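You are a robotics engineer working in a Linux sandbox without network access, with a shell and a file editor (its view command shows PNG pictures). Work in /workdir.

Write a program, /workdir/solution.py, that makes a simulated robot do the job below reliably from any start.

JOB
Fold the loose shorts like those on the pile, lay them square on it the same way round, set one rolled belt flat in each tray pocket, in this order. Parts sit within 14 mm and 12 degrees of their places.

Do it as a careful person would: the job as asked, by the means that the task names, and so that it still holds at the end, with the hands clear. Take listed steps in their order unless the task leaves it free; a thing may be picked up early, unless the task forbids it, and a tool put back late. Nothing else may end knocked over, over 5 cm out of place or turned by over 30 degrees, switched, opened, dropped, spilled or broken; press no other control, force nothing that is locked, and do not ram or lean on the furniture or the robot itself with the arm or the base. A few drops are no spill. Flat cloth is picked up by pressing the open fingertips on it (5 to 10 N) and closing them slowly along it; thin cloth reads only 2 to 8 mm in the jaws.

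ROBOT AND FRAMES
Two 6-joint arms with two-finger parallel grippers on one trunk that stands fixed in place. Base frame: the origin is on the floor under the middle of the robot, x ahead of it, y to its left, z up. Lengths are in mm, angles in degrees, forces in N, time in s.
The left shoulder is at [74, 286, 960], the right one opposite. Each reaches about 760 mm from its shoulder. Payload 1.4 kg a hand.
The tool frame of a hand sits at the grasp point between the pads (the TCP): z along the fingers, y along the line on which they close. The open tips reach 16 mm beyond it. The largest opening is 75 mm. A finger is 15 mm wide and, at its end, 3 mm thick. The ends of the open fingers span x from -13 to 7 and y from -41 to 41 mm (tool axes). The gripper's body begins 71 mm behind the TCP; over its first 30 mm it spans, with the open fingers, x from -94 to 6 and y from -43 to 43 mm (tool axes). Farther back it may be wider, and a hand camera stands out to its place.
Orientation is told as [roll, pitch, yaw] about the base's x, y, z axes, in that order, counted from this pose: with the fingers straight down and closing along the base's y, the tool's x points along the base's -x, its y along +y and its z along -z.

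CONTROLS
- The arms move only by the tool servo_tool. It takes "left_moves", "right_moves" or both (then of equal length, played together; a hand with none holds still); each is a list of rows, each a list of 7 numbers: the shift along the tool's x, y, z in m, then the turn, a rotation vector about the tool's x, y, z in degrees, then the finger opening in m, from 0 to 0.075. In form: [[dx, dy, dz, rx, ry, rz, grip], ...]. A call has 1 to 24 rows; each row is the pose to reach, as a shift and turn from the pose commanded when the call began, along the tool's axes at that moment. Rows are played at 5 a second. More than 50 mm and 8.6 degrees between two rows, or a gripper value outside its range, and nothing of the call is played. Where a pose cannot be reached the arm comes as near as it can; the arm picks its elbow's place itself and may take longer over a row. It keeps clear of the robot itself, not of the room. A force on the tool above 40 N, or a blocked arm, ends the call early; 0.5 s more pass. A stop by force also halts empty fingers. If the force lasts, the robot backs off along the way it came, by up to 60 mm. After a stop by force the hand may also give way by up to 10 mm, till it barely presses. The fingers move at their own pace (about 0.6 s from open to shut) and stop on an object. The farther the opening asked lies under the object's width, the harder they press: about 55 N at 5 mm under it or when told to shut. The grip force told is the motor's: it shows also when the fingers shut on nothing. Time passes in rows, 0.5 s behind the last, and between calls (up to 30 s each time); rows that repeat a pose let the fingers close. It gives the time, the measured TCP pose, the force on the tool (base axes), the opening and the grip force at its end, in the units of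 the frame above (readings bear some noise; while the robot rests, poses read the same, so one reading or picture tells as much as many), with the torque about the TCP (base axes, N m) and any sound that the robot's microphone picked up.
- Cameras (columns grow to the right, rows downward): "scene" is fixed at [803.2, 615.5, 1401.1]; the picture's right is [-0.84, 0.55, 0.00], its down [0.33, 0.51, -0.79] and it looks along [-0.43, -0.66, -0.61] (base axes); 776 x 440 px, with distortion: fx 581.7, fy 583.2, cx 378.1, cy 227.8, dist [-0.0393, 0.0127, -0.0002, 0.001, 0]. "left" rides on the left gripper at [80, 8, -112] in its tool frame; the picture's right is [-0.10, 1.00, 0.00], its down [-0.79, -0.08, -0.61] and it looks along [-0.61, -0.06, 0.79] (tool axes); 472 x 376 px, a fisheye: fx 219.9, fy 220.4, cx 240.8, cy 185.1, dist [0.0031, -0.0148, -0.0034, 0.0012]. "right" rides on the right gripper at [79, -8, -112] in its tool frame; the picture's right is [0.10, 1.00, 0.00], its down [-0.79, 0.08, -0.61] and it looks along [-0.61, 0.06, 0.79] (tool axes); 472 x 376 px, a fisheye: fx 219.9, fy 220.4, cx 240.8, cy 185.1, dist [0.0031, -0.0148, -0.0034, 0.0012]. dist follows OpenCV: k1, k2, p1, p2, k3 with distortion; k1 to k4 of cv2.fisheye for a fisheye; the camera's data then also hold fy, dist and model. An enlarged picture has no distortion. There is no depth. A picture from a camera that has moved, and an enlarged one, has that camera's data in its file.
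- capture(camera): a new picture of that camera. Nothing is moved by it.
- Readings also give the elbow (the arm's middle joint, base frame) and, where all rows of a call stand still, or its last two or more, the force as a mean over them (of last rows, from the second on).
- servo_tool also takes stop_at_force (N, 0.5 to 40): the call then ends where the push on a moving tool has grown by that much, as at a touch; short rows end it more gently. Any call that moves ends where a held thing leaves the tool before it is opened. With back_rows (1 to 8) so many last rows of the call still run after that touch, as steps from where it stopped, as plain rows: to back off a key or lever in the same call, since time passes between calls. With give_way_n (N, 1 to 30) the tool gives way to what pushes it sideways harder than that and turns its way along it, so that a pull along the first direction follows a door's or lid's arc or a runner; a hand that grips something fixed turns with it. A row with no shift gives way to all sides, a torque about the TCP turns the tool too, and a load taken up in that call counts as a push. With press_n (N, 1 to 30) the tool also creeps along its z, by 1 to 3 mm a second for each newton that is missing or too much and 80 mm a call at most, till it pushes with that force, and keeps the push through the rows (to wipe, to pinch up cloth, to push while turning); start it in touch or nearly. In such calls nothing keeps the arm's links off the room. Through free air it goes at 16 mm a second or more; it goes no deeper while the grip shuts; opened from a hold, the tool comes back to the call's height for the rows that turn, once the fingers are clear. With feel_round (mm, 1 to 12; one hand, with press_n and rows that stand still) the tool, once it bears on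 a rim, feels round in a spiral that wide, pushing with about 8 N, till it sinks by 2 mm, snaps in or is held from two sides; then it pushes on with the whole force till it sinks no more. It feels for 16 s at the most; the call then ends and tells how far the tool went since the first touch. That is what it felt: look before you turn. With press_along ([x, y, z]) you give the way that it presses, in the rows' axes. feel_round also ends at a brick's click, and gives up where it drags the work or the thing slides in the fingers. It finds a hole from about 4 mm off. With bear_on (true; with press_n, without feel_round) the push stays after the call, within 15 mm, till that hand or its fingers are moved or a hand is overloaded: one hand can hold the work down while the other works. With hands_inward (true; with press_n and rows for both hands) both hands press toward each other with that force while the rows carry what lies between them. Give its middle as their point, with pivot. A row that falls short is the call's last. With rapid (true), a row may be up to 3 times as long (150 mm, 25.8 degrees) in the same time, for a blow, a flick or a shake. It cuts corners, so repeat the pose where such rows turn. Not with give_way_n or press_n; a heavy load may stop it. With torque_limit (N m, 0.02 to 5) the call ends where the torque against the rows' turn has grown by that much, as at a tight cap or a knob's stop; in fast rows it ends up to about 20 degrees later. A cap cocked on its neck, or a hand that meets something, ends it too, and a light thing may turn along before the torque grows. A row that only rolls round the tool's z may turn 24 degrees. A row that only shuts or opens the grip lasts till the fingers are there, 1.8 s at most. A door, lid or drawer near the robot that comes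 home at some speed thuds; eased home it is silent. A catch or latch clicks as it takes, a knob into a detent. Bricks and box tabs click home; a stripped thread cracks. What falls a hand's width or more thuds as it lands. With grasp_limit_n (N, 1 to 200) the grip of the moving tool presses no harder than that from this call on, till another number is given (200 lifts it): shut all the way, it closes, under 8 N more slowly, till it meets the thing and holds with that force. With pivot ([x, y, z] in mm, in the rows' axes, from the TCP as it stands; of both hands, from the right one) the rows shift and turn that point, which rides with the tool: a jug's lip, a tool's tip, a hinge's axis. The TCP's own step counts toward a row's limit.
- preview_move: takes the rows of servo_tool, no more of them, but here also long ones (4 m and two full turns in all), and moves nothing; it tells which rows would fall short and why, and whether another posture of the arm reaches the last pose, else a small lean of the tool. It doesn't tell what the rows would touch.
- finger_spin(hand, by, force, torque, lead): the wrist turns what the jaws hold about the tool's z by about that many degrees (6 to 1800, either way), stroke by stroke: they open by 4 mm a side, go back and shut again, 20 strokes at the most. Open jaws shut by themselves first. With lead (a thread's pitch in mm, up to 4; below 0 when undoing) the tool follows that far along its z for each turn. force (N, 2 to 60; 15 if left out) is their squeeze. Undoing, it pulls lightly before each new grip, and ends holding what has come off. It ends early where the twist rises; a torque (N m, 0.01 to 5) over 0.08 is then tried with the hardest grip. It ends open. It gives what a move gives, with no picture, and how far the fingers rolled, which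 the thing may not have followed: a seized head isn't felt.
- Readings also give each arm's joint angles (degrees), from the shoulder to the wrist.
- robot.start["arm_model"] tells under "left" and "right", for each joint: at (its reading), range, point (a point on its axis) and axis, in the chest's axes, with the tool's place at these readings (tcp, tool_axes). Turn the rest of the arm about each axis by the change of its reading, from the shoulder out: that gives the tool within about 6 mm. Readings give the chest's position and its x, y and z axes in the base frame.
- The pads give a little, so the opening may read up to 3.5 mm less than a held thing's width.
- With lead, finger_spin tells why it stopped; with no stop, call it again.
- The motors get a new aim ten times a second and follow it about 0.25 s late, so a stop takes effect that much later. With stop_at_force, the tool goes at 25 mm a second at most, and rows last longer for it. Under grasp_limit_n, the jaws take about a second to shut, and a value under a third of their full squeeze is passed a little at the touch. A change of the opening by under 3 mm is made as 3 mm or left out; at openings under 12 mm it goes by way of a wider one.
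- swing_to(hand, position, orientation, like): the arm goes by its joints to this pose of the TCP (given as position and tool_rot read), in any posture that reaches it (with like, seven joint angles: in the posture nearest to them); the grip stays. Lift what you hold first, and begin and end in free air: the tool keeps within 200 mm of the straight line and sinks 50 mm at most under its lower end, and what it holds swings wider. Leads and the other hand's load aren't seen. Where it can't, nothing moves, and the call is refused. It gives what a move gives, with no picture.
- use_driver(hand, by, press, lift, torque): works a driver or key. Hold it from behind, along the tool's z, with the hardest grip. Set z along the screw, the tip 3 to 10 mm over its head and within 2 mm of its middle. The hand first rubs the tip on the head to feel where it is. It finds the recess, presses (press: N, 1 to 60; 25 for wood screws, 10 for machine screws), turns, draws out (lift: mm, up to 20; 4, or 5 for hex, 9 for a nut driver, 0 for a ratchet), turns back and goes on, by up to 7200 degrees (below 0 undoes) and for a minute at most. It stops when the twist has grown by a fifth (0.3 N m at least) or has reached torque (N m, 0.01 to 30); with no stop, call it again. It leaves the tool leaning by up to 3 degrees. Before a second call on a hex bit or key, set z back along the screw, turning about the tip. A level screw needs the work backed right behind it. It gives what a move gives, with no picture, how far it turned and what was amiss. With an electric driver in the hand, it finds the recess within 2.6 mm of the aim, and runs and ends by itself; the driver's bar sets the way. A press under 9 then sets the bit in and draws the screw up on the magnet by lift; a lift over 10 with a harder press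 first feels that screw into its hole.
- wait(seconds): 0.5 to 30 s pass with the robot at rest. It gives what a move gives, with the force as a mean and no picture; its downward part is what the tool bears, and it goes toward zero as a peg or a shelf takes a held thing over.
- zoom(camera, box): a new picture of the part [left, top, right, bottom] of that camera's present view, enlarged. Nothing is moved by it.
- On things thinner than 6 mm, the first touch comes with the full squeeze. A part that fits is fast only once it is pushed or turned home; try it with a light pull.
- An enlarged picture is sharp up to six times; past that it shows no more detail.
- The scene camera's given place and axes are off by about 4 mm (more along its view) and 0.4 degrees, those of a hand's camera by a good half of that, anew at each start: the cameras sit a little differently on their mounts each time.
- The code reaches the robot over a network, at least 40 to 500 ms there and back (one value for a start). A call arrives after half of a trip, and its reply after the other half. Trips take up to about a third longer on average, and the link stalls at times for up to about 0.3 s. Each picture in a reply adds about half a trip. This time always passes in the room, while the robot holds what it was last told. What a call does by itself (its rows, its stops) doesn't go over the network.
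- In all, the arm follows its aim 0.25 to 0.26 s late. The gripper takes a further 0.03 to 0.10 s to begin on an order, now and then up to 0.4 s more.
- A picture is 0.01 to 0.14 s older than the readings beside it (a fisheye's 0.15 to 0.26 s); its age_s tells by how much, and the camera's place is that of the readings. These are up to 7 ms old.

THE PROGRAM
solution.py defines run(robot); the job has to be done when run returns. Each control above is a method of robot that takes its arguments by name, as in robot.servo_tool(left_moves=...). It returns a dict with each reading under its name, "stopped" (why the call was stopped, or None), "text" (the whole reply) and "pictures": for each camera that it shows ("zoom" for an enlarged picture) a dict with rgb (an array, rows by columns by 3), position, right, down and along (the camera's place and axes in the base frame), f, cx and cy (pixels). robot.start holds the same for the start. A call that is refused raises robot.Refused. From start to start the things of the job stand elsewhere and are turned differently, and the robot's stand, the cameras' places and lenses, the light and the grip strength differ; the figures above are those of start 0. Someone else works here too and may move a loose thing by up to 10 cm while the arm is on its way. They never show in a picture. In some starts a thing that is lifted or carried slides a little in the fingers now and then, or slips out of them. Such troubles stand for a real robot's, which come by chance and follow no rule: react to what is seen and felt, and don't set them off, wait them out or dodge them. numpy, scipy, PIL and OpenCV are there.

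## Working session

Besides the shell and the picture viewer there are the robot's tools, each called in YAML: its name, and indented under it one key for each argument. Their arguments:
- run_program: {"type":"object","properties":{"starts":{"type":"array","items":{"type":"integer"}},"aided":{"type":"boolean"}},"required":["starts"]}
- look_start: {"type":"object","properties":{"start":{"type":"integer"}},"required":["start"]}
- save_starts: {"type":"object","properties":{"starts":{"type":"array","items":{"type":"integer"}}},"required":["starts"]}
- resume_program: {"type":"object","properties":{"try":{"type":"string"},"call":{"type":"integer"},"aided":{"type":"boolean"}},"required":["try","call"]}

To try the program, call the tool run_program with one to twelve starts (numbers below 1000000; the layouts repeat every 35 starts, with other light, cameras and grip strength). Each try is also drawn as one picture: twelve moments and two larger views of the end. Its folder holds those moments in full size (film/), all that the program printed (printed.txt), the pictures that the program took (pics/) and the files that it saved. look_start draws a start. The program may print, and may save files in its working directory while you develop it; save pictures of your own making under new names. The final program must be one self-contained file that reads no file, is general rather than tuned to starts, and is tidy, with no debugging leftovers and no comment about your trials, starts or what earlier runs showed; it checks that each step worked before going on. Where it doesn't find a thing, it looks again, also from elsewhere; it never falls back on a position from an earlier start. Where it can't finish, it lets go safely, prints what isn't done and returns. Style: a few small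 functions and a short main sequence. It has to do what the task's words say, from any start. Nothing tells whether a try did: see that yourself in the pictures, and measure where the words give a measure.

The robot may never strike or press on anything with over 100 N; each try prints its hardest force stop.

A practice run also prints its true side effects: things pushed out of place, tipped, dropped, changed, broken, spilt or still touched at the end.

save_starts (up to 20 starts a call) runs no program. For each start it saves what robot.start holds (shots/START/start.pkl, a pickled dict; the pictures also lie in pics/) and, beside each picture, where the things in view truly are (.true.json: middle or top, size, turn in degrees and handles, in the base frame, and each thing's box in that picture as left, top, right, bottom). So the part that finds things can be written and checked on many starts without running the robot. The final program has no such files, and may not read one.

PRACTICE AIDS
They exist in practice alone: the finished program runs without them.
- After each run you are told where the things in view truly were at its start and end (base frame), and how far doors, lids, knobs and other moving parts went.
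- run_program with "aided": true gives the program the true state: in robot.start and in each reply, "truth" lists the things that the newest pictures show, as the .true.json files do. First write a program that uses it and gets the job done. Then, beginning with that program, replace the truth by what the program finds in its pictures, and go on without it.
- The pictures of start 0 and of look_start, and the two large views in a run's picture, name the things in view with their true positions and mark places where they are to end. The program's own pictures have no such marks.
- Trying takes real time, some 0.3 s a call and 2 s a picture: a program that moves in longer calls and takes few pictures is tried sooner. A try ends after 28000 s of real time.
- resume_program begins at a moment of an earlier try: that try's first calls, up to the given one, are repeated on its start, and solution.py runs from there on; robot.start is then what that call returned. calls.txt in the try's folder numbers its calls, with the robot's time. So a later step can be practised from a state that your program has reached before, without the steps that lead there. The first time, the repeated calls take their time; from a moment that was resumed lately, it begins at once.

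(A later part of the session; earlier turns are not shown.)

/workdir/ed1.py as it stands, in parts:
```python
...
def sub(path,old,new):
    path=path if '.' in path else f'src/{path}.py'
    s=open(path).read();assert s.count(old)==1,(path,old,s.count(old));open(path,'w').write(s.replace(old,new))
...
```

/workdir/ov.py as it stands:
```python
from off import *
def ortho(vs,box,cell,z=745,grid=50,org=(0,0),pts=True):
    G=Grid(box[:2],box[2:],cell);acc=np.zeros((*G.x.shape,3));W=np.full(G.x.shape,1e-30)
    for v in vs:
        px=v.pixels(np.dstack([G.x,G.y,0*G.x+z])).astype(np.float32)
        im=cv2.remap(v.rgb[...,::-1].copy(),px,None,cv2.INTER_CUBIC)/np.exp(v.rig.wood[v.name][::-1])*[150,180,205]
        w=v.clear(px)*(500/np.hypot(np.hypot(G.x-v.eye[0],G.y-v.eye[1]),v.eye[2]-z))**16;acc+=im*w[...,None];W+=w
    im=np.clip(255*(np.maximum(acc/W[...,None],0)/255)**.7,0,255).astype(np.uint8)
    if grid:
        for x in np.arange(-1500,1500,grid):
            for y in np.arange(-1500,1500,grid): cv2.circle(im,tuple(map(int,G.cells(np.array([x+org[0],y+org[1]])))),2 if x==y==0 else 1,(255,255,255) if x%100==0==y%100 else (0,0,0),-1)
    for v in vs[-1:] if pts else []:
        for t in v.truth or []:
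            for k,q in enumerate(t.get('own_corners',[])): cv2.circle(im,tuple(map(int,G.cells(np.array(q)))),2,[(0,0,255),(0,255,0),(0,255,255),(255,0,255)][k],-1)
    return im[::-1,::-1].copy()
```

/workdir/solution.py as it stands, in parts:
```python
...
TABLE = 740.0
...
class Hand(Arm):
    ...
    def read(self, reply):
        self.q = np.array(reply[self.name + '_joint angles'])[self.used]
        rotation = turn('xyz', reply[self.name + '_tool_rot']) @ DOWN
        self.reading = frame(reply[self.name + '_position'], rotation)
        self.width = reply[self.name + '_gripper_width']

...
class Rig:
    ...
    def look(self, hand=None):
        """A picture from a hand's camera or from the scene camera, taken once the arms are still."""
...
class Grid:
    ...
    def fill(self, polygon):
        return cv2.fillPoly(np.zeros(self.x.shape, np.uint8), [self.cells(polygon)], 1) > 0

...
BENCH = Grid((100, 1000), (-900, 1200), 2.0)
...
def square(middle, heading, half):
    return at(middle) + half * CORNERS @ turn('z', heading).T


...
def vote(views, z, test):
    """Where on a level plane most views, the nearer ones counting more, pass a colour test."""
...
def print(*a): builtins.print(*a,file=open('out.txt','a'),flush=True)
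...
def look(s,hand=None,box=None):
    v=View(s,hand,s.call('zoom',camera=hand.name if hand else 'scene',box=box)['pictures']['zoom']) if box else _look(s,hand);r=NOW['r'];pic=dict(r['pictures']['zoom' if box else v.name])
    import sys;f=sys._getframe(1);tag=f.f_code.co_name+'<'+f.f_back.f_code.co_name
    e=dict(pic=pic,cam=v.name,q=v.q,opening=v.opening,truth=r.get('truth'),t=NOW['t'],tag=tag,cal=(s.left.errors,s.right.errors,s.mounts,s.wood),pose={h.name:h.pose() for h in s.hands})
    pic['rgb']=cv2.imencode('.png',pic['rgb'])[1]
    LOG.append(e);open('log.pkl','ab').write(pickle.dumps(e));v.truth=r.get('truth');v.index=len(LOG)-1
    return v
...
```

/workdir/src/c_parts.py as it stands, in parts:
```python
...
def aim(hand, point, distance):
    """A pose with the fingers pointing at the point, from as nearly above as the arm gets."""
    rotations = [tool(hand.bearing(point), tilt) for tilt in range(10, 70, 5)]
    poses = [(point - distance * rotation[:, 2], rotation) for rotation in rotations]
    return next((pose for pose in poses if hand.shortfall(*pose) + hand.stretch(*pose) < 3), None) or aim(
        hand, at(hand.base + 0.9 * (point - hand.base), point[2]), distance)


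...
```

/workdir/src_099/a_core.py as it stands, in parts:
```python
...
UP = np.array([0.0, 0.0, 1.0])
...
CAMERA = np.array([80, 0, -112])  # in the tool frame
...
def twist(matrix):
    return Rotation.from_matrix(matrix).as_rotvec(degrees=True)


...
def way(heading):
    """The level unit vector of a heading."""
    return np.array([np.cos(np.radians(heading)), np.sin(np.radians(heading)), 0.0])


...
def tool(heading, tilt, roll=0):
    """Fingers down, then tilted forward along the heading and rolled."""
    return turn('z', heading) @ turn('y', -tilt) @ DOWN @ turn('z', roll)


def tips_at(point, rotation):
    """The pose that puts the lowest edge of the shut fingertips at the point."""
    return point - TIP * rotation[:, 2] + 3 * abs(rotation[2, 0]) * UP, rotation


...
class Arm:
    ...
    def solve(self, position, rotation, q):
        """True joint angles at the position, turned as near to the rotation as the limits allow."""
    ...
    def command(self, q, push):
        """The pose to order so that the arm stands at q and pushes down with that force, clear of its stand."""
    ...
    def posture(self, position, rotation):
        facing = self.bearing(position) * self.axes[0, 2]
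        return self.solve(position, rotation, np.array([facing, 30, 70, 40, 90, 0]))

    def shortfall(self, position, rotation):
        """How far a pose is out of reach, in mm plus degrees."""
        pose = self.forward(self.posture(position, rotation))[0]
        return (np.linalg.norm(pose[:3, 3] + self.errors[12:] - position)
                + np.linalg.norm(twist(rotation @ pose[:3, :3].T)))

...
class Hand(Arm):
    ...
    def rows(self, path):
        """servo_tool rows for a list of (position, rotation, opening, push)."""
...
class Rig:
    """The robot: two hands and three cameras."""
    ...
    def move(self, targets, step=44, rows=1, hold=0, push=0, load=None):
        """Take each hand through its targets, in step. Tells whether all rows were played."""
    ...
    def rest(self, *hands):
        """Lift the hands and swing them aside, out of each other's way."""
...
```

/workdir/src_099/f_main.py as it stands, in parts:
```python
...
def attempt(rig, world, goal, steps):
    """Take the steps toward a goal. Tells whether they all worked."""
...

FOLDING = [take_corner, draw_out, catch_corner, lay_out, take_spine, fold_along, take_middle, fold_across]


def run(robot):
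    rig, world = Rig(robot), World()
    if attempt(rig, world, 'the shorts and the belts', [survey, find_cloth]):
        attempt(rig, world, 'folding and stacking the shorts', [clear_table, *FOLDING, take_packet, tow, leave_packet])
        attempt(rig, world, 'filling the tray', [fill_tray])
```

```bash
cd /workdir; cat > ed9.py <<'E'
exec(open('ed1.py').read())
sub('f_main','''FOLDING = [''','''def spare_shorts(rig, world):
    """If the shorts are left lying on the tray's place, have the tray filled where it waits."""
    if vote([rig.look()], TABLE + 4, is_cloth)[BENCH.fill(square(*world.home, 80))].mean() > 0.1:
        print('Not done: putting the tray back (the shorts lie on its place).')
        world.home = world.tray


FOLDING = [''')
sub('f_main','''fold_along, take_middle, fold_across]
''','''fold_along, take_middle, fold_across]
STACKING = [take_packet, tow, leave_packet]
''')
sub('f_main','''        attempt(rig, world, 'folding and stacking the shorts', [clear_table, *FOLDING, take_packet, tow, leave_packet])
''','''        if not attempt(rig, world, 'folding and stacking the shorts', [clear_table, *FOLDING, *STACKING]):
            spare_shorts(rig, world)
''')
E
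python3 ed9.py; cat src/f_main.py; ./mk.py final; python3 -m pyflakes solution.py 2>&1 | head; awk 'length>120' solution.py | head; wc -l solution.py; python3 -c "import solution"; cp solution.py final_101.py; cp -r src src_101
```

```text
# ---------------------------------------------------------------- the job

def let_go(rig):
    """Set down what the hands hold, open them and take them clear."""
    for hand in rig.hands:
        hand.restart()
        if hand.grip == 0 and hand.width > 1:
            rig.move({hand: (at(hand.goal[0], min(hand.goal[0][2], 810)), None)}, step=25)
    rig.move({hand: (None, None, min(75, hand.width + 25)) for hand in rig.hands}, hold=1)
    rig.rest(*rig.hands)


def attempt(rig, world, goal, steps):
    """Take the steps toward a goal. Tells whether they all worked."""
    try:
        for step in steps:
            step(rig, world)
        return True
    except (Trouble, rig.robot.Refused) as trouble:
        print(f'Not done: {goal} ({trouble}).')
        let_go(rig)
        return False


def spare_shorts(rig, world):
    """If the shorts are left lying on the tray's place, have the tray filled where it waits."""
    if vote([rig.look()], TABLE + 4, is_cloth)[BENCH.fill(square(*world.home, 80))].mean() > 0.1:
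        print('Not done: putting the tray back (the shorts lie on its place).')
        world.home = world.tray


FOLDING = [take_corner, draw_out, catch_corner, lay_out, take_spine, fold_along, take_middle, fold_across]
STACKING = [take_packet, tow, leave_packet]


def run(robot):
    rig, world = Rig(robot), World()
    if attempt(rig, world, 'the shorts and the belts', [survey, find_cloth]):
        if not attempt(rig, world, 'folding and stacking the shorts', [clear_table, *FOLDING, *STACKING]):
            spare_shorts(rig, world)
        attempt(rig, world, 'filling the tray', [fill_tray])
python3.13: No module named pyflakes
1673 solution.py
```

run_program:
  starts: [259,263,256,267,264,255,250,245,252,271,275,278]

```text
start 259: the program ran to its end; ended at 690 s after 517 calls; force stops 0; side effects: none; picture: runs/101_start259/film.png
truly, at the start (base frame, mm): blue work shorts middle [492.0, 488.0, 773.0], its own corners (two of the hem, then the upper outer ends) [[444.0, 482.0, 741.0], [493.0, 378.0, 741.0], [598.0, 406.0, 747.0], [576.0, 529.0, 742.0]], the middle of its top edge [544.0, 431.0, 741.0], 18% lying open; orange tray middle [658.0, 125.0, 751.0], turned -70.0 degrees; rolled belt middle [300.0, 254.0, 758.0], turned 9.0 degrees; rolled belt middle [263.0, -30.0, 758.0], turned 149.0 degrees; rolled belt middle [369.0, 88.0, 758.0], turned -110.0 degrees; rolled belt middle [509.0, -71.0, 758.0], turned -16.0 degrees; looped wire rope middle [280.0, -465.0, 759.0], turned -90.0 degrees; rope rest middle [280.0, -450.0, 747.0], turned -90.0 degrees; clip body middle [355.0, -164.0, 759.0], turned -97.0 degrees; clip body middle [270.0, -160.0, 759.0], turned -86.0 degrees; clip body middle [440.0, -168.0,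 759.0], turned -81.0 degrees; lot tag middle [515.0, -160.0, 759.0], turned -82.0 degrees; leaflet middle [689.0, -450.0, 873.0], turned -90.0 degrees; clip saddle middle [275.0, -730.0, 744.0], turned -96.0 degrees; clip saddle middle [360.0, -730.0, 744.0], turned -85.0 degrees; clip saddle middle [445.0, -730.0, 744.0], turned -93.0 degrees
truly, at the end (base frame, mm): blue work shorts middle [399.0, 953.0, 784.0], its own corners (two of the hem, then the upper outer ends) [[467.0, 810.0, 789.0], [438.0, 783.0, 781.0], [531.0, 917.0, 815.0], [551.0, 896.0, 794.0]], the middle of its top edge [546.0, 1080.0, 774.0], 30% lying open; orange tray middle [651.0, 128.0, 751.0], turned -70.0 degrees; rolled belt middle [673.0, 174.0, 762.0], turned -16.0 degrees; rolled belt middle [632.0, 82.0, 762.0], turned 132.0 degrees; rolled belt middle [606.0, 152.0, 762.0], turned -117.0 degrees; rolled belt middle [700.0, 107.0, 762.0], turned -9.0 degrees; looped wire rope middle [280.0, -465.0, 759.0], turned -90.0 degrees; rope rest middle [280.0, -450.0, 747.0], turned -90.0 degrees; leaflet middle [695.0, -465.0, 873.0], turned -91.0 degrees; clip body middle [355.0, -164.0, 759.0], turned -97.0 degrees; clip saddle middle [360.0, -730.0, 744.0], turned -85.0 degrees; clip body middle [440.0, -168.0, 759.0], turned -81.0 degrees; clip saddle middle [275.0, -730.0, 744.0], turned -96.0 degrees; clip saddle middle [445.0, -730.0, 744.0], turned -93.0 degrees; clip body middle [270.0, -160.0, 759.0], turned -86.0 degrees

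start 263: the program ran to its end; ended at 527 s after 439 calls; force stops 0; side effects: none; picture: runs/101_start263/film.png
truly, at the start (base frame, mm): blue work shorts middle [365.0, 428.0, 773.0], its own corners (two of the hem, then the upper outer ends) [[317.0, 436.0, 741.0], [335.0, 323.0, 741.0], [444.0, 320.0, 747.0], [458.0, 445.0, 742.0]], the middle of its top edge [399.0, 359.0, 741.0], 18% lying open; orange tray middle [554.0, -72.0, 751.0], turned 17.0 degrees; rolled belt middle [393.0, -68.0, 758.0], turned -9.0 degrees; rolled belt middle [310.0, -4.0, 758.0], turned 97.0 degrees; rolled belt middle [228.0, -153.0, 758.0], turned 10.0 degrees; rolled belt middle [465.0, 175.0, 758.0], turned -117.0 degrees; looped wire rope middle [230.0, -565.0, 759.0], turned -90.0 degrees; rope rest middle [230.0, -550.0, 747.0], turned -90.0 degrees; clip body middle [305.0, -264.0, 759.0], turned -97.0 degrees; clip body middle [220.0, -260.0, 759.0], turned -86.0 degrees; clip body middle [390.0, -268.0, 759.0], turned -81.0 degrees; lot tag middle [465.0, -260.0, 759.0], turned -82.0 degrees; leaflet middle [639.0, -550.0, 873.0], turned -90.0 degrees
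truly, at the end (base frame, mm): blue work shorts middle [365.0, 428.0, 773.0], its own corners (two of the hem, then the upper outer ends) [[317.0, 436.0, 741.0], [335.0, 323.0, 741.0], [444.0, 320.0, 747.0], [458.0, 445.0, 742.0]], the middle of its top edge [399.0, 359.0, 741.0], 18% lying open; orange tray middle [554.0, -72.0, 751.0], turned 17.0 degrees; rolled belt middle [594.0, -98.0, 762.0], turned -23.0 degrees; rolled belt middle [504.0, -48.0, 762.0], turned 81.0 degrees; rolled belt middle [525.0, -117.0, 762.0], turned -55.0 degrees; rolled belt middle [573.0, -29.0, 762.0], turned -139.0 degrees; looped wire rope middle [230.0, -565.0, 759.0], turned -90.0 degrees; rope rest middle [230.0, -550.0, 747.0], turned -90.0 degrees; clip body middle [390.0, -268.0, 759.0], turned -81.0 degrees; clip body middle [305.0, -264.0, 759.0], turned -97.0 degrees; lot tag middle [465.0, -260.0, 759.0], turned -82.0 degrees; leaflet middle [639.0, -550.0, 873.0], turned -90.0 degrees; clip body middle [220.0, -260.0, 759.0], turned -86.0 degrees; folded work shorts middle [412.0, 791.0, 764.0], turned -67.0 degrees; folded work shorts middle [402.0, 792.0, 748.0], turned -70.0 degrees
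Not done: folding and stacking the shorts (a belt could not be set aside).

start 256: the program ran to its end; ended at 698 s after 548 calls; force stops 0; side effects: none; picture: runs/101_start256/film.png
truly, at the start (base frame, mm): blue work shorts middle [479.0, 314.0, 773.0], its own corners (two of the hem, then the upper outer ends) [[432.0, 324.0, 741.0], [443.0, 210.0, 741.0], [551.0, 201.0, 747.0], [572.0, 325.0, 742.0]], the middle of its top edge [509.0, 242.0, 741.0], 18% lying open; orange tray middle [674.0, 34.0, 751.0], turned 38.0 degrees; rolled belt middle [409.0, -151.0, 758.0], turned 107.0 degrees; rolled belt middle [336.0, -44.0, 758.0], turned 172.0 degrees; rolled belt middle [543.0, -214.0, 758.0], turned -138.0 degrees; rolled belt middle [355.0, -257.0, 758.0], turned 41.0 degrees; clip body middle [320.0, -360.0, 759.0], turned -86.0 degrees; clip body middle [405.0, -364.0, 759.0], turned -97.0 degrees; clip body middle [490.0, -368.0, 759.0], turned -81.0 degrees; lot tag middle [565.0, -360.0, 759.0], turned -82.0 degrees
truly, at the end (base frame, mm): blue work shorts middle [470.0, 673.0, 783.0], its own corners (two of the hem, then the upper outer ends) [[597.0, 550.0, 762.0], [561.0, 498.0, 771.0], [598.0, 661.0, 816.0], [576.0, 662.0, 779.0]], the middle of its top edge [567.0, 818.0, 781.0], 31% lying open; orange tray middle [668.0, 31.0, 751.0], turned 37.0 degrees; rolled belt middle [676.0, 84.0, 762.0], turned 114.0 degrees; rolled belt middle [660.0, -20.0, 762.0], turned 152.0 degrees; rolled belt middle [714.0, 24.0, 762.0], turned -123.0 degrees; rolled belt middle [613.0, 39.0, 762.0], turned 64.0 degrees; clip body middle [405.0, -364.0, 759.0], turned -97.0 degrees; clip body middle [320.0, -360.0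, 759.0], turned -86.0 degrees; clip body middle [490.0, -368.0, 759.0], turned -81.0 degrees; looped wire rope middle [330.0, -665.0, 759.0], turned -90.0 degrees; lot tag middle [565.0, -360.0, 759.0], turned -82.0 degrees; folded work shorts middle [478.0, 658.0, 764.0], turned -81.0 degrees; rope rest middle [330.0, -650.0, 747.0], turned -90.0 degrees

start 267: the program ran to its end; ended at 664 s after 516 calls; force stops 0; side effects: none; picture: runs/101_start267/film.png
truly, at the start (base frame, mm): blue work shorts middle [482.0, 320.0, 773.0], its own corners (two of the hem, then the upper outer ends) [[436.0, 336.0, 741.0], [435.0, 221.0, 741.0], [541.0, 200.0, 747.0], [576.0, 320.0, 742.0]], the middle of its top edge [504.0, 246.0, 741.0], 18% lying open; orange tray middle [642.0, -19.0, 751.0], turned 121.0 degrees; rolled belt middle [483.0, 75.0, 758.0], turned -176.0 degrees; rolled belt middle [491.0, -180.0, 758.0], turned 99.0 degrees; rolled belt middle [252.0, 149.0, 758.0], turned 76.0 degrees; rolled belt middle [316.0, -206.0, 758.0], turned 19.0 degrees; clip body middle [270.0, -310.0, 759.0], turned -86.0 degrees; clip body middle [355.0, -314.0, 759.0], turned -97.0 degrees; looped wire rope middle [280.0, -615.0, 759.0], turned -90.0 degrees; rope rest middle [280.0, -600.0, 747.0], turned -90.0 degrees; clip body middle [440.0, -318.0, 759.0], turned -81.0 degrees; lot tag middle [515.0, -310.0, 759.0], turned -82.0 degrees
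truly, at the end (base frame, mm): blue work shorts middle [391.0, 753.0, 783.0], its own corners (two of the hem, then the upper outer ends) [[509.0, 614.0, 782.0], [460.0, 580.0, 776.0], [539.0, 752.0, 807.0], [492.0, 761.0, 776.0]], the middle of its top edge [496.0, 912.0, 774.0], 32% lying open; orange tray middle [640.0, -19.0, 751.0], turned 121.0 degrees; rolled belt middle [647.0, 29.0, 762.0], turned 166.0 degrees; rolled belt middle [688.0, -30.0, 762.0], turned 106.0 degrees; rolled belt middle [623.0, -72.0, 762.0], turned 29.0 degrees; rolled belt middle [589.0, -8.0, 762.0], turned 29.0 degrees; clip body middle [355.0, -314.0, 759.0], turned -97.0 degrees; clip body middle [440.0, -318.0, 759.0], turned -81.0 degrees; looped wire rope middle [280.0, -615.0, 759.0], turned -90.0 degrees; clip body middle [270.0, -310.0, 759.0], turned -86.0 degrees; lot tag middle [515.0, -310.0, 759.0], turned -82.0 degrees; rope rest middle [280.0, -600.0, 747.0], turned -90.0 degrees; folded work shorts middle [405.0, 736.0, 764.0], turned -78.0 degrees; folded work shorts middle [403.0, 730.0, 748.0], turned -80.0 degrees; leaflet middle [689.0, -600.0, 873.0], turned -90.0 degrees

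start 264: the program ran to its end; ended at 671 s after 491 calls; force stops 0; side effects: none; picture: runs/101_start264/film.png
truly, at the start (base frame, mm): blue work shorts middle [412.0, 277.0, 773.0], its own corners (two of the hem, then the upper outer ends) [[364.0, 281.0, 741.0], [392.0, 169.0, 741.0], [500.0, 176.0, 747.0], [503.0, 301.0, 742.0]], the middle of its top edge [452.0, 211.0, 741.0], 18% lying open; orange tray middle [605.0, -24.0, 751.0], turned 45.0 degrees; rolled belt middle [336.0, -3.0, 758.0], turned -141.0 degrees; rolled belt middle [253.0, -312.0, 758.0], turned -19.0 degrees; rolled belt middle [403.0, -312.0, 758.0], turned 44.0 degrees; rolled belt middle [306.0, -187.0, 758.0], turned -95.0 degrees; clip body middle [355.0, -414.0, 759.0], turned -97.0 degrees; clip body middle [270.0, -410.0, 759.0], turned -86.0 degrees; clip body middle [440.0, -418.0, 759.0], turned -81.0 degrees; lot tag middle [515.0, -410.0, 759.0], turned -82.0 degrees
truly, at the end (base frame, mm): blue work shorts middle [498.0, 634.0, 784.0], its own corners (two of the hem, then the upper outer ends) [[620.0, 502.0, 783.0], [587.0, 473.0, 785.0], [625.0, 592.0, 814.0], [605.0, 595.0, 777.0]], the middle of its top edge [622.0, 767.0, 781.0], 30% lying open; orange tray middle [608.0, -22.0, 751.0], turned 46.0 degrees; rolled belt middle [661.0, -21.0, 762.0], turned -163.0 degrees; rolled belt middle [555.0, -24.0, 762.0], turned 103.0 degrees; rolled belt middle [608.0, -75.0, 762.0], turned 68.0 degrees; rolled belt middle [607.0, 34.0, 762.0], turned -133.0 degrees; clip body middle [355.0, -414.0, 759.0], turned -97.0 degrees; clip body middle [440.0, -418.0, 759.0], turned -81.0 degrees; clip body middle [270.0, -410.0, 759.0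], turned -86.0 degrees; lot tag middle [515.0, -410.0, 759.0], turned -82.0 degrees; folded work shorts middle [510.0, 621.0, 764.0], turned -80.0 degrees; looped wire rope middle [280.0, -715.0, 759.0], turned -90.0 degrees; rope rest middle [280.0, -700.0, 747.0], turned -90.0 degrees

start 255: the program ran to its end; ended at 681 s after 506 calls; force stops 0; side effects: none; picture: runs/101_start255/film.png
truly, at the start (base frame, mm): blue work shorts middle [437.0, 167.0, 773.0], its own corners (two of the hem, then the upper outer ends) [[389.0, 164.0, 741.0], [433.0, 58.0, 741.0], [539.0, 80.0, 747.0], [523.0, 205.0, 742.0]], the middle of its top edge [487.0, 108.0, 741.0], 18% lying open; orange tray middle [614.0, -135.0, 751.0], turned -95.0 degrees; rolled belt middle [306.0, 24.0, 758.0], turned -107.0 degrees; rolled belt middle [260.0, -297.0, 758.0], turned 46.0 degrees; rolled belt middle [292.0, -119.0, 758.0], turned 105.0 degrees; rolled belt middle [464.0, -262.0, 758.0], turned -137.0 degrees; clip body middle [270.0, -410.0, 759.0], turned -86.0 degrees; clip body middle [355.0, -414.0, 759.0], turned -97.0 degrees; clip body middle [440.0, -418.0, 759.0], turned -81.0 degrees; lot tag middle [515.0, -410.0, 759.0], turned -82.0 degrees
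truly, at the end (base frame, mm): blue work shorts middle [512.0, 706.0, 784.0], its own corners (two of the hem, then the upper outer ends) [[616.0, 561.0, 778.0], [560.0, 537.0, 785.0], [645.0, 660.0, 820.0], [619.0, 646.0, 779.0]], the middle of its top edge [653.0, 820.0, 775.0], 30% lying open; orange tray middle [619.0, -132.0, 751.0], turned -95.0 degrees; rolled belt middle [659.0, -102.0, 762.0], turned -142.0 degrees; rolled belt middle [576.0, -165.0, 762.0], turned 148.0 degrees; rolled belt middle [587.0, -92.0, 762.0], turned 88.0 degrees; rolled belt middle [650.0, -176.0, 762.0], turned -131.0 degrees; clip body middle [355.0, -414.0, 759.0], turned -97.0 degrees; clip body middle [440.0, -418.0, 759.0], turned -81.0 degrees; clip body middle [270.0, -410.0, 759.0], turned -86.0 degrees; lot tag middle [515.0, -410.0, 759.0], turned -82.0 degrees; looped wire rope middle [280.0, -715.0, 759.0], turned -90.0 degrees; folded work shorts middle [518.0, 679.0, 764.0], turned -91.0 degrees; folded work shorts middle [510.0, 668.0, 748.0], turned -94.0 degrees; rope rest middle [280.0, -700.0, 747.0], turned -90.0 degrees

start 250: the program ran to its end; ended at 730 s after 458 calls; force stops 0; side effects: none; picture: runs/101_start250/film.png
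truly, at the start (base frame, mm): blue work shorts middle [489.0, 44.0, 773.0], its own corners (two of the hem, then the upper outer ends) [[443.0, 60.0, 741.0], [441.0, -54.0, 741.0], [548.0, -76.0, 747.0], [583.0, 44.0, 742.0]], the middle of its top edge [511.0, -30.0, 741.0], 18% lying open; orange tray middle [680.0, -356.0, 751.0], turned -85.0 degrees; rolled belt middle [352.0, -369.0, 758.0], turned -151.0 degrees; rolled belt middle [323.0, -481.0, 758.0], turned -66.0 degrees; rolled belt middle [530.0, -169.0, 758.0], turned -95.0 degrees; rolled belt middle [359.0, -256.0, 758.0], turned -165.0 degrees; clip body middle [320.0, -560.0, 759.0], turned -86.0 degrees; clip body middle [405.0, -564.0, 759.0], turned -97.0 degrees; clip body middle [490.0, -568.0, 759.0], turned -81.0 degrees
truly, at the end (base frame, mm): blue work shorts middle [509.0, 448.0, 784.0], its own corners (two of the hem, then the upper outer ends) [[569.0, 275.0, 785.0], [553.0, 259.0, 772.0], [623.0, 393.0, 808.0], [641.0, 403.0, 788.0]], the middle of its top edge [651.0, 557.0, 784.0], 30% lying open; orange tray middle [680.0, -356.0, 751.0], turned -85.0 degrees; rolled belt middle [645.0, -397.0, 762.0], turned -135.0 degrees; rolled belt middle [637.0, -320.0, 762.0], turned -34.0 degrees; rolled belt middle [714.0, -387.0, 762.0], turned -118.0 degrees; rolled belt middle [711.0, -314.0, 762.0], turned -174.0 degrees; clip body middle [320.0, -560.0, 759.0], turned -86.0 degrees; clip body middle [405.0, -564.0, 759.0], turned -97.0 degrees; clip body middle [490.0, -568.0, 759.0], turned -81.0 degrees; folded work shorts middle [531.0, 430.0, 764.0], turned -92.0 degrees; lot tag middle [565.0, -560.0, 759.0], turned -82.0 degrees; folded work shorts middle [523.0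, 420.0, 748.0], turned -95.0 degrees

start 245: the program ran to its end; ended at 686 s after 512 calls; force stops 0; side effects: none; picture: runs/101_start245/film.png
truly, at the start (base frame, mm): blue work shorts middle [502.0, 260.0, 773.0], its own corners (two of the hem, then the upper outer ends) [[454.0, 252.0, 741.0], [507.0, 150.0, 741.0], [611.0, 182.0, 747.0], [585.0, 304.0, 742.0]], the middle of its top edge [557.0, 205.0, 741.0], 18% lying open; orange tray middle [664.0, -195.0, 751.0], turned 157.0 degrees; rolled belt middle [431.0, -27.0, 758.0], turned 160.0 degrees; rolled belt middle [360.0, -319.0, 758.0], turned 90.0 degrees; rolled belt middle [483.0, -180.0, 758.0], turned -83.0 degrees; rolled belt middle [498.0, -279.0, 758.0], turned -80.0 degrees; clip body middle [370.0, -410.0, 759.0], turned -86.0 degrees; clip body middle [455.0, -414.0, 759.0], turned -97.0 degrees; clip body middle [540.0, -418.0, 759.0], turned -81.0 degrees; lot tag middle [615.0, -410.0, 759.0], turned -82.0 degrees
truly, at the end (base frame, mm): blue work shorts middle [498.0, 606.0, 784.0], its own corners (two of the hem, then the upper outer ends) [[590.0, 438.0, 775.0], [541.0, 413.0, 785.0], [624.0, 556.0, 797.0], [613.0, 579.0, 788.0]], the middle of its top edge [632.0, 737.0, 772.0], 32% lying open; orange tray middle [660.0, -191.0, 751.0], turned 157.0 degrees; rolled belt middle [704.0, -171.0, 762.0], turned 137.0 degrees; rolled belt middle [611.0, -213.0, 762.0], turned 103.0 degrees; rolled belt middle [638.0, -142.0, 762.0], turned -83.0 degrees; rolled belt middle [676.0, -240.0, 762.0], turned -77.0 degrees; clip body middle [370.0, -410.0, 759.0], turned -86.0 degrees; clip body middle [455.0, -414.0, 759.0], turned -97.0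 degrees; clip body middle [540.0, -418.0, 759.0], turned -81.0 degrees; folded work shorts middle [502.0, 572.0, 764.0], turned -95.0 degrees; looped wire rope middle [380.0, -715.0, 759.0], turned -90.0 degrees; lot tag middle [615.0, -410.0, 759.0], turned -82.0 degrees; rope rest middle [380.0, -700.0, 747.0], turned -90.0 degrees

start 252: the program ran to its end; ended at 767 s after 507 calls; force stops 0; side effects: none; picture: runs/101_start252/film.png
truly, at the start (base frame, mm): blue work shorts middle [488.0, 158.0, 773.0], its own corners (two of the hem, then the upper outer ends) [[441.0, 169.0, 741.0], [451.0, 54.0, 741.0], [560.0, 44.0, 747.0], [581.0, 168.0, 742.0]], the middle of its top edge [518.0, 86.0, 741.0], 18% lying open; orange tray middle [680.0, -228.0, 751.0], turned 126.0 degrees; rolled belt middle [377.0, -166.0, 758.0], turned -28.0 degrees; rolled belt middle [342.0, -361.0, 758.0], turned -56.0 degrees; rolled belt middle [575.0, -41.0, 758.0], turned 134.0 degrees; rolled belt middle [510.0, -334.0, 758.0], turned -78.0 degrees; clip body middle [320.0, -460.0, 759.0], turned -86.0 degrees; clip body middle [405.0, -464.0, 759.0], turned -97.0 degrees; clip body middle [490.0, -468.0, 759.0], turned -81.0 degrees; lot tag middle [565.0, -460.0, 759.0], turned -82.0 degrees
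truly, at the end (base frame, mm): blue work shorts middle [470.0, 607.0, 785.0], its own corners (two of the hem, then the upper outer ends) [[572.0, 460.0, 775.0], [542.0, 441.0, 775.0], [597.0, 596.0, 815.0], [606.0, 569.0, 793.0]], the middle of its top edge [603.0, 743.0, 779.0], 30% lying open; orange tray middle [675.0, -231.0, 751.0], turned 125.0 degrees; rolled belt middle [683.0, -179.0, 762.0], turned -40.0 degrees; rolled belt middle [665.0, -283.0, 762.0], turned -46.0 degrees; rolled belt middle [724.0, -240.0, 762.0], turned 111.0 degrees; rolled belt middle [625.0, -223.0, 762.0], turned -67.0 degrees; clip body middle [320.0, -460.0, 759.0], turned -86.0 degrees; clip body middle [405.0, -464.0, 759.0], turned -97.0 degrees; clip body middle [490.0, -468.0, 759.0], turned -81.0 degrees; folded work shorts middle [486.0, 583.0, 764.0], turned -82.0 degrees; lot tag middle [565.0, -460.0, 759.0], turned -82.0 degrees; looped wire rope middle [330.0, -765.0, 759.0], turned -90.0 degrees

start 271: the program ran to its end; ended at 772 s after 503 calls; force stops 0; side effects: none; picture: runs/101_start271/film.png
truly, at the start (base frame, mm): blue work shorts middle [386.0, 301.0, 773.0], its own corners (two of the hem, then the upper outer ends) [[339.0, 311.0, 741.0], [351.0, 197.0, 741.0], [460.0, 188.0, 747.0], [479.0, 312.0, 742.0]], the middle of its top edge [417.0, 230.0, 741.0], 18% lying open; orange tray middle [506.0, -256.0, 751.0], turned -172.0 degrees; rolled belt middle [602.0, -121.0, 758.0], turned 91.0 degrees; rolled belt middle [361.0, -302.0, 758.0], turned -130.0 degrees; rolled belt middle [277.0, 46.0, 758.0], turned -60.0 degrees; rolled belt middle [420.0, -67.0, 758.0], turned 40.0 degrees; clip body middle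 [355.0, -414.0, 759.0], turned -97.0 degrees; clip body middle [270.0, -410.0, 759.0], turned -86.0 degrees; clip body middle [440.0, -418.0, 759.0], turned -81.0 degrees; lot tag middle [515.0, -410.0, 759.0], turned -82.0 degrees
truly, at the end (base frame, mm): blue work shorts middle [491.0, 650.0, 784.0], its own corners (two of the hem, then the upper outer ends) [[523.0, 472.0, 792.0], [529.0, 488.0, 778.0], [604.0, 591.0, 820.0], [631.0, 583.0, 790.0]], the middle of its top edge [648.0, 749.0, 782.0], 30% lying open; orange tray middle [513.0, -254.0, 751.0], turned -172.0 degrees; rolled belt middle [541.0, -211.0, 762.0], turned 83.0 degrees; rolled belt middle [472.0, -219.0, 762.0], turned -118.0 degrees; rolled belt middle [548.0, -281.0, 762.0], turned -119.0 degrees; rolled belt middle [479.0, -294.0, 762.0], turned -2.0 degrees; clip body middle [355.0, -414.0, 759.0], turned -97.0 degrees; clip body middle [440.0, -418.0, 759.0], turned -81.0 degrees; clip body middle [270.0, -410.0, 759.0], turned -86.0 degrees; lot tag middle [515.0, -410.0, 759.0], turned -82.0 degrees; folded work shorts middle [499.0, 618.0, 764.0], turned -102.0 degrees; looped wire rope middle [280.0, -715.0, 759.0], turned -90.0 degrees; rope rest middle [280.0, -700.0, 747.0], turned -90.0 degrees

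start 275: the program ran to its end; ended at 725 s after 544 calls; force stops 0; side effects: none; picture: runs/101_start275/film.png
truly, at the start (base frame, mm): blue work shorts middle [477.0, 528.0, 773.0], its own corners (two of the hem, then the upper outer ends) [[429.0, 537.0, 741.0], [444.0, 423.0, 741.0], [552.0, 416.0, 747.0], [570.0, 541.0, 742.0]], the middle of its top edge [509.0, 457.0, 741.0], 18% lying open; orange tray middle [703.0, 32.0, 751.0], turned -54.0 degrees; rolled belt middle [357.0, -5.0, 758.0], turned 134.0 degrees; rolled belt middle [500.0, -77.0, 758.0], turned 36.0 degrees; rolled belt middle [539.0, 293.0, 758.0], turned -92.0 degrees; rolled belt middle [503.0, 212.0, 758.0], turned 11.0 degrees; looped wire rope middle [380.0, -465.0, 759.0], turned -90.0 degrees; rope rest middle [380.0, -450.0, 747.0], turned -90.0 degrees; clip body middle [370.0, -160.0, 759.0], turned -86.0 degrees; clip body middle [455.0, -164.0, 759.0], turned -97.0 degrees; clip body middle [540.0, -168.0, 759.0], turned -81.0 degrees; clip saddle middle [375.0, -730.0, 744.0], turned -96.0 degrees; clip saddle middle [460.0, -730.0, 744.0], turned -85.0 degrees; lot tag middle [615.0, -160.0, 759.0], turned -82.0 degrees
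truly, at the end (base frame, mm): blue work shorts middle [490.0, 889.0, 785.0], its own corners (two of the hem, then the upper outer ends) [[613.0, 765.0, 777.0], [561.0, 718.0, 784.0], [593.0, 845.0, 811.0], [591.0, 816.0, 795.0]], the middle of its top edge [622.0, 990.0, 786.0], 29% lying open; orange tray middle [700.0, 31.0, 751.0], turned -55.0 degrees; rolled belt middle [688.0, -19.0, 762.0], turned 112.0 degrees; rolled belt middle [648.0, 41.0, 762.0], turned 38.0 degrees; rolled belt middle [750.0, 25.0, 762.0], turned -149.0 degrees; rolled belt middle [710.0, 86.0, 762.0], turned -8.0 degrees; looped wire rope middle [380.0, -465.0, 759.0], turned -90.0 degrees; rope rest middle [380.0, -450.0, 747.0], turned -90.0 degrees; clip body middle [370.0, -160.0, 759.0], turned -86.0 degrees; clip saddle middle [375.0, -730.0, 744.0], turned -96.0 degrees; clip body middle [455.0, -164.0, 759.0], turned -97.0 degrees

start 278: the program ran to its end; ended at 752 s after 506 calls; force stops 1, the hardest at 40 N; side effects: none; picture: runs/101_start278/film.png
truly, at the start (base frame, mm): blue work shorts middle [452.0, 312.0, 773.0], its own corners (two of the hem, then the upper outer ends) [[404.0, 304.0, 741.0], [459.0, 202.0, 741.0], [562.0, 235.0, 747.0], [534.0, 358.0, 742.0]], the middle of its top edge [507.0, 258.0, 741.0], 18% lying open; orange tray middle [625.0, -221.0, 751.0], turned 128.0 degrees; rolled belt middle [410.0, -126.0, 758.0], turned 88.0 degrees; rolled belt middle [336.0, -287.0, 758.0], turned -174.0 degrees; rolled belt middle [473.0, 33.0, 758.0], turned 17.0 degrees; rolled belt middle [450.0, -200.0, 758.0], turned -97.0 degrees; clip body middle [320.0, -360.0, 759.0], turned -86.0 degrees; clip body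 middle [405.0, -364.0, 759.0], turned -97.0 degrees; clip body middle [490.0, -368.0, 759.0], turned -81.0 degrees; lot tag middle [565.0, -360.0, 759.0], turned -82.0 degrees
truly, at the end (base frame, mm): blue work shorts middle [415.0, 704.0, 783.0], its own corners (two of the hem, then the upper outer ends) [[490.0, 543.0, 779.0], [463.0, 523.0, 775.0], [555.0, 684.0, 813.0], [561.0, 668.0, 797.0]], the middle of its top edge [546.0, 842.0, 779.0], 31% lying open; orange tray middle [631.0, -216.0, 751.0], turned 127.0 degrees; rolled belt middle [623.0, -267.0, 762.0], turned 64.0 degrees; rolled belt middle [579.0, -208.0, 762.0], turned -167.0 degrees; rolled belt middle [680.0, -221.0, 762.0], turned -16.0 degrees; rolled belt middle [635.0, -162.0, 762.0], turned -98.0 degrees; clip body middle [405.0, -364.0, 759.0], turned -97.0 degrees; clip body middle [320.0, -360.0, 759.0], turned -86.0 degrees; clip body middle [490.0, -368.0, 759.0], turned -81.0 degrees; looped wire rope middle [330.0, -665.0, 759.0], turned -90.0 degrees; folded work shorts middle [432.0, 689.0, 764.0], turned -86.0 degrees; lot tag middle [565.0, -360.0, 759.0], turned -82.0 degrees; rope rest middle [330.0, -650.0, 747.0], turned -90.0 degrees
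```

```bash
cd /workdir; python3 fe.py 101 259,256,267,264,255,250,245,252,271,275,278; cat fv.py; sed -n 95,175p runs/101_start263/calls.txt | tr '\n' ';'
```

```text
259 pile [416. 920.] 4.4 [266. 303.] result [1. 6.] -2.4 [23.  2.]
256 pile [471. 662.] 8.4 [276. 301.] result [  1. -13.] 1.7 [-8. 23.]
267 pile [408. 751.] 12.2 [290. 308.] result [-2. -5.] -0.2 [-3. 22.]
255 pile [529. 697.] -0.3 [281. 315.] result [ 5. -0.] -0.7 [ 7. -4.]
245 pile [517. 593.] -4.3 [290. 310.] result [1. 3.] 4.3 [ 2. 26.]
271 pile [498. 634.] -9.8 [277. 310.] result [3. 7.] 1.4 [ 2. 13.]
275 pile [515. 831.] -3.1 [253. 283.] result [-12.   9.] -0.8 [-4.  2.]
# views of a final run (uncalibrated)
from ov import *
def fviews(run,s):
    R=f'runs/{run}_start{s}/pics';rig=Rig(Fake(pickle.load(open(f'shots/{s%35}/start.pkl','rb'))));V={}
    for f in sorted(glob.glob(R+'/*.png')):
        n,c=f.split('/')[-1][:-4].split('_');p=json.load(open(f[:-3]+'json'));p['rgb']=cv2.imread(f)[...,::-1].copy()
        h={'left':rig.left,'right':rig.right,'scene':None}[c]
        if h: h.width=0
        v=View(rig,h,p);v.truth=None;v.n=int(n)
        if int(n)>0:
            if c not in rig.wood: rig.wood[c]=v.wood_colour()
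            V[int(n)]=v
    return rig,V
if __name__=='__main__':
    ims=[];lab=[]
    for a in sys.argv[4:]:
        run,s,ns=a.split(':');rig,V=fviews(run,int(s))
        for n in ns.split(','): ims.append(V[int(n)].rgb[...,::-1]);lab.append(f'{s} {n}')
    mont(ims,sys.argv[1],int(sys.argv[2]),float(sys.argv[3]),lab)
95 105.0 s wait;96 105.1 s capture;97 108.1 s servo_tool;98 109.2 s wait;99 109.3 s capture;100 113.1 s servo_tool;101 114.2 s wait;102 114.3 s capture;103 115.7 s servo_tool;104 116.7 s servo_tool;105 117.7 s servo_tool;106 118.5 s servo_tool;107 119.8 s servo_tool;108 120.8 s servo_tool;109 122.3 s swing_to;110 124.9 s servo_tool;111 126.0 s wait;112 126.1 s capture;113 129.9 s servo_tool;114 131.0 s wait;115 131.2 s capture;116 132.3 s servo_tool;117 133.2 s servo_tool;118 134.4 s servo_tool;119 135.2 s servo_tool;120 136.8 s swing_to;121 139.5 s servo_tool;122 140.6 s wait;123 140.7 s capture;124 144.5 s servo_tool;125 145.6 s wait;126 145.7 s capture;127 147.1 s servo_tool;128 148.1 s servo_tool;129 149.1 s servo_tool;130 149.9 s servo_tool;131 151.3 s servo_tool;132 152.3 s servo_tool;133 153.8 s swing_to;134 156.4 s servo_tool;135 157.5 s wait;136 157.6 s capture;137 160.2 s servo_tool;138 161.3 s wait;139 161.4 s capture;140 162.5 s servo_tool;141 163.3 s servo_tool;142 164.5 s servo_tool;143 165.6 s servo_tool;144 167.1 s swing_to;145 169.8 s servo_tool;146 170.9 s wait;147 171.0 s capture;148 174.8 s servo_tool;149 175.9 s wait;150 176.1 s capture;151 177.2 s servo_tool;152 178.0 s servo_tool;153 179.2 s servo_tool;154 180.1 s servo_tool;155 181.7 s swing_to;156 184.3 s servo_tool;157 185.4 s wait;158 185.5 s capture;159 188.3 s servo_tool;160 189.4 s wait;161 189.6 s capture;162 190.7 s servo_tool;163 191.5 s servo_tool;164 192.7 s servo_tool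;165 193.6 s servo_tool;166 195.1 s swing_to;167 196.1 s servo_tool;168 196.9 s servo_tool;169 198.1 s swing_to;170 198.9 s swing_to;171 200.0 s wait;172 200.1 s capture;173 202.7 s servo_tool;174 203.8 s wait;175 203.9 s capture;
```

View /workdir/v/a.png

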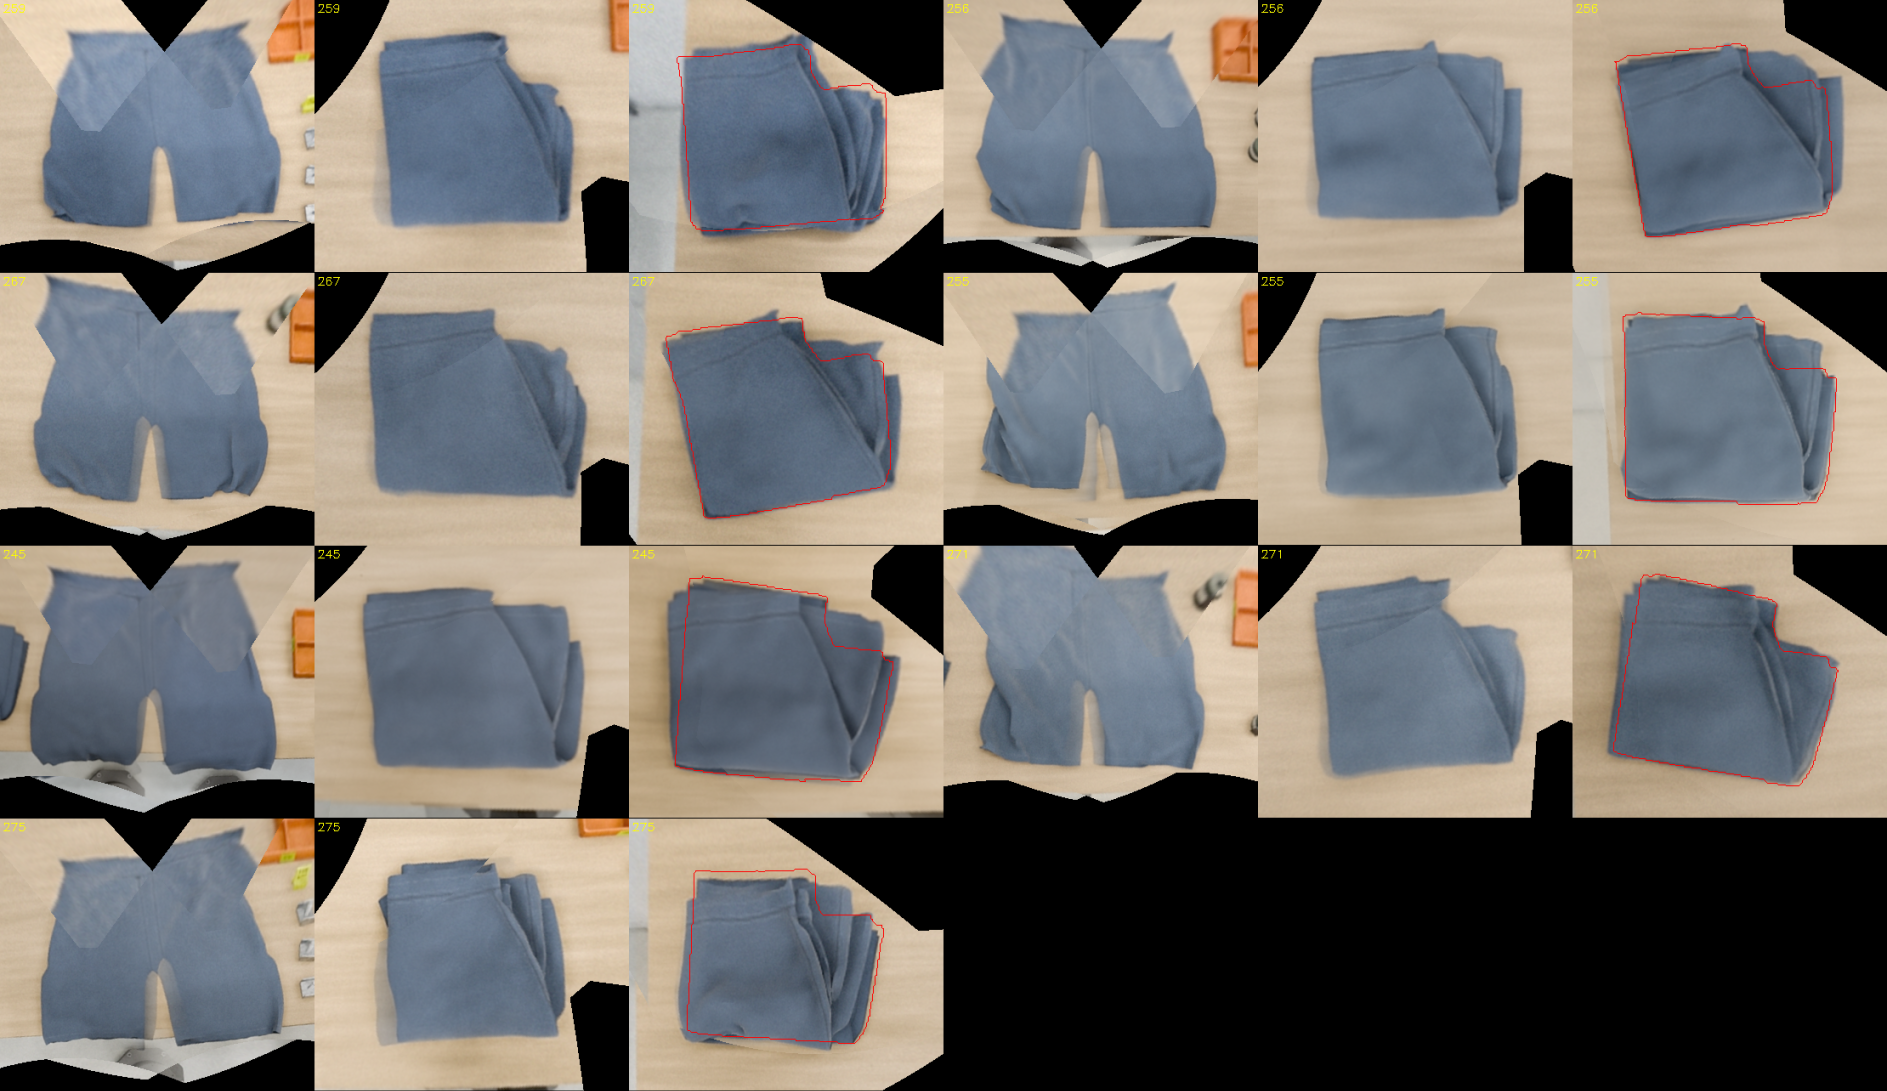

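```bash
cd /workdir; cat mk.py; cat > x17.py <<'E'
def run(robot):
    rig=Rig(robot);h=rig.right;rig.move({x:(None,None,0) for x in rig.hands});rig.rest(*rig.hands)
    top=np.array([225.,-153,776])
    def test(pose,opening):
        start=h.ordered;q=h.posture(*pose);rows=[]
        for dz in (120,65,45,24,12,0):
            q=h.solve(pose[0]+dz*UP,pose[1],q);row=np.linalg.inv(start)@h.command(q,0)
            rows.append([*(row[:3,3]/1000).tolist(),*twist(row[:3,:3]).tolist(),opening/1000])
        t=robot.preview_move(right_moves=rows)['text']
        import re
        return ' '.join(f'{a}:{c}' +('B' if 'body' in b else b) for a,b,c in re.findall(r'row (\d+): ([^;]*); short by (\S+) mm',t)) or t[:50].replace('\n',' '),t
    rig.move({h:aim(h,top,170)})
    for now in (75,0):
        rig.move({h:(None,None,now)},hold=2)
        for heading in (40,62,85,108,130,152) if now else (85,130):
            for tilt in (-20,0,15,30,45):
                pose=tips_at(top+5*way(heading)-15*UP,tool(heading,tilt))
                if h.shortfall(*pose)>3: continue
                a,t=test(pose,75);print(now,heading,tilt,h.posture(*pose).round(),(pose[0]+pose[1]@CAMERA).round(),a)
                if heading==85 and tilt==30: print(t[:900]);print('narrow',test(pose,64)[0],'| shut',test(pose,0)[0])
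E
./mk.py x17.py
```

```text
#!/usr/bin/env python3
# mk.py exp.py [runs stage [from]]
import sys,glob,pickle,zlib,base64
st={};fr=None
if len(sys.argv)>2:
    for name in sys.argv[2].split(','):
        R=[r for r in glob.glob(f'runs/{name}*') if r.endswith(name) or '_' not in name][0];calls=[l.split() for l in open(R+'/calls.txt')];fr=sys.argv[3]
        S=[s for s in pickle.load(open(R+'/states.pkl','rb')) if s[0]==fr][-1];st[S[1]]=base64.b64encode(zlib.compress(S[2])).decode()
        print(R,'call',max([int(l[0]) for l in calls if float(l[1])<=S[1]+0.05]),'t',S[1])
    if len(sys.argv)>4: fr=sys.argv[4]
src='\n\n'.join(open(f).read() for f in sorted(glob.glob('src/[a-z]_*.py')))
open('solution.py','w').write(src if sys.argv[1]=='final' else src+open('dev.py').read()+f'STATE={st!r}\nFROM={fr!r}\n'+open(sys.argv[1]).read())
```

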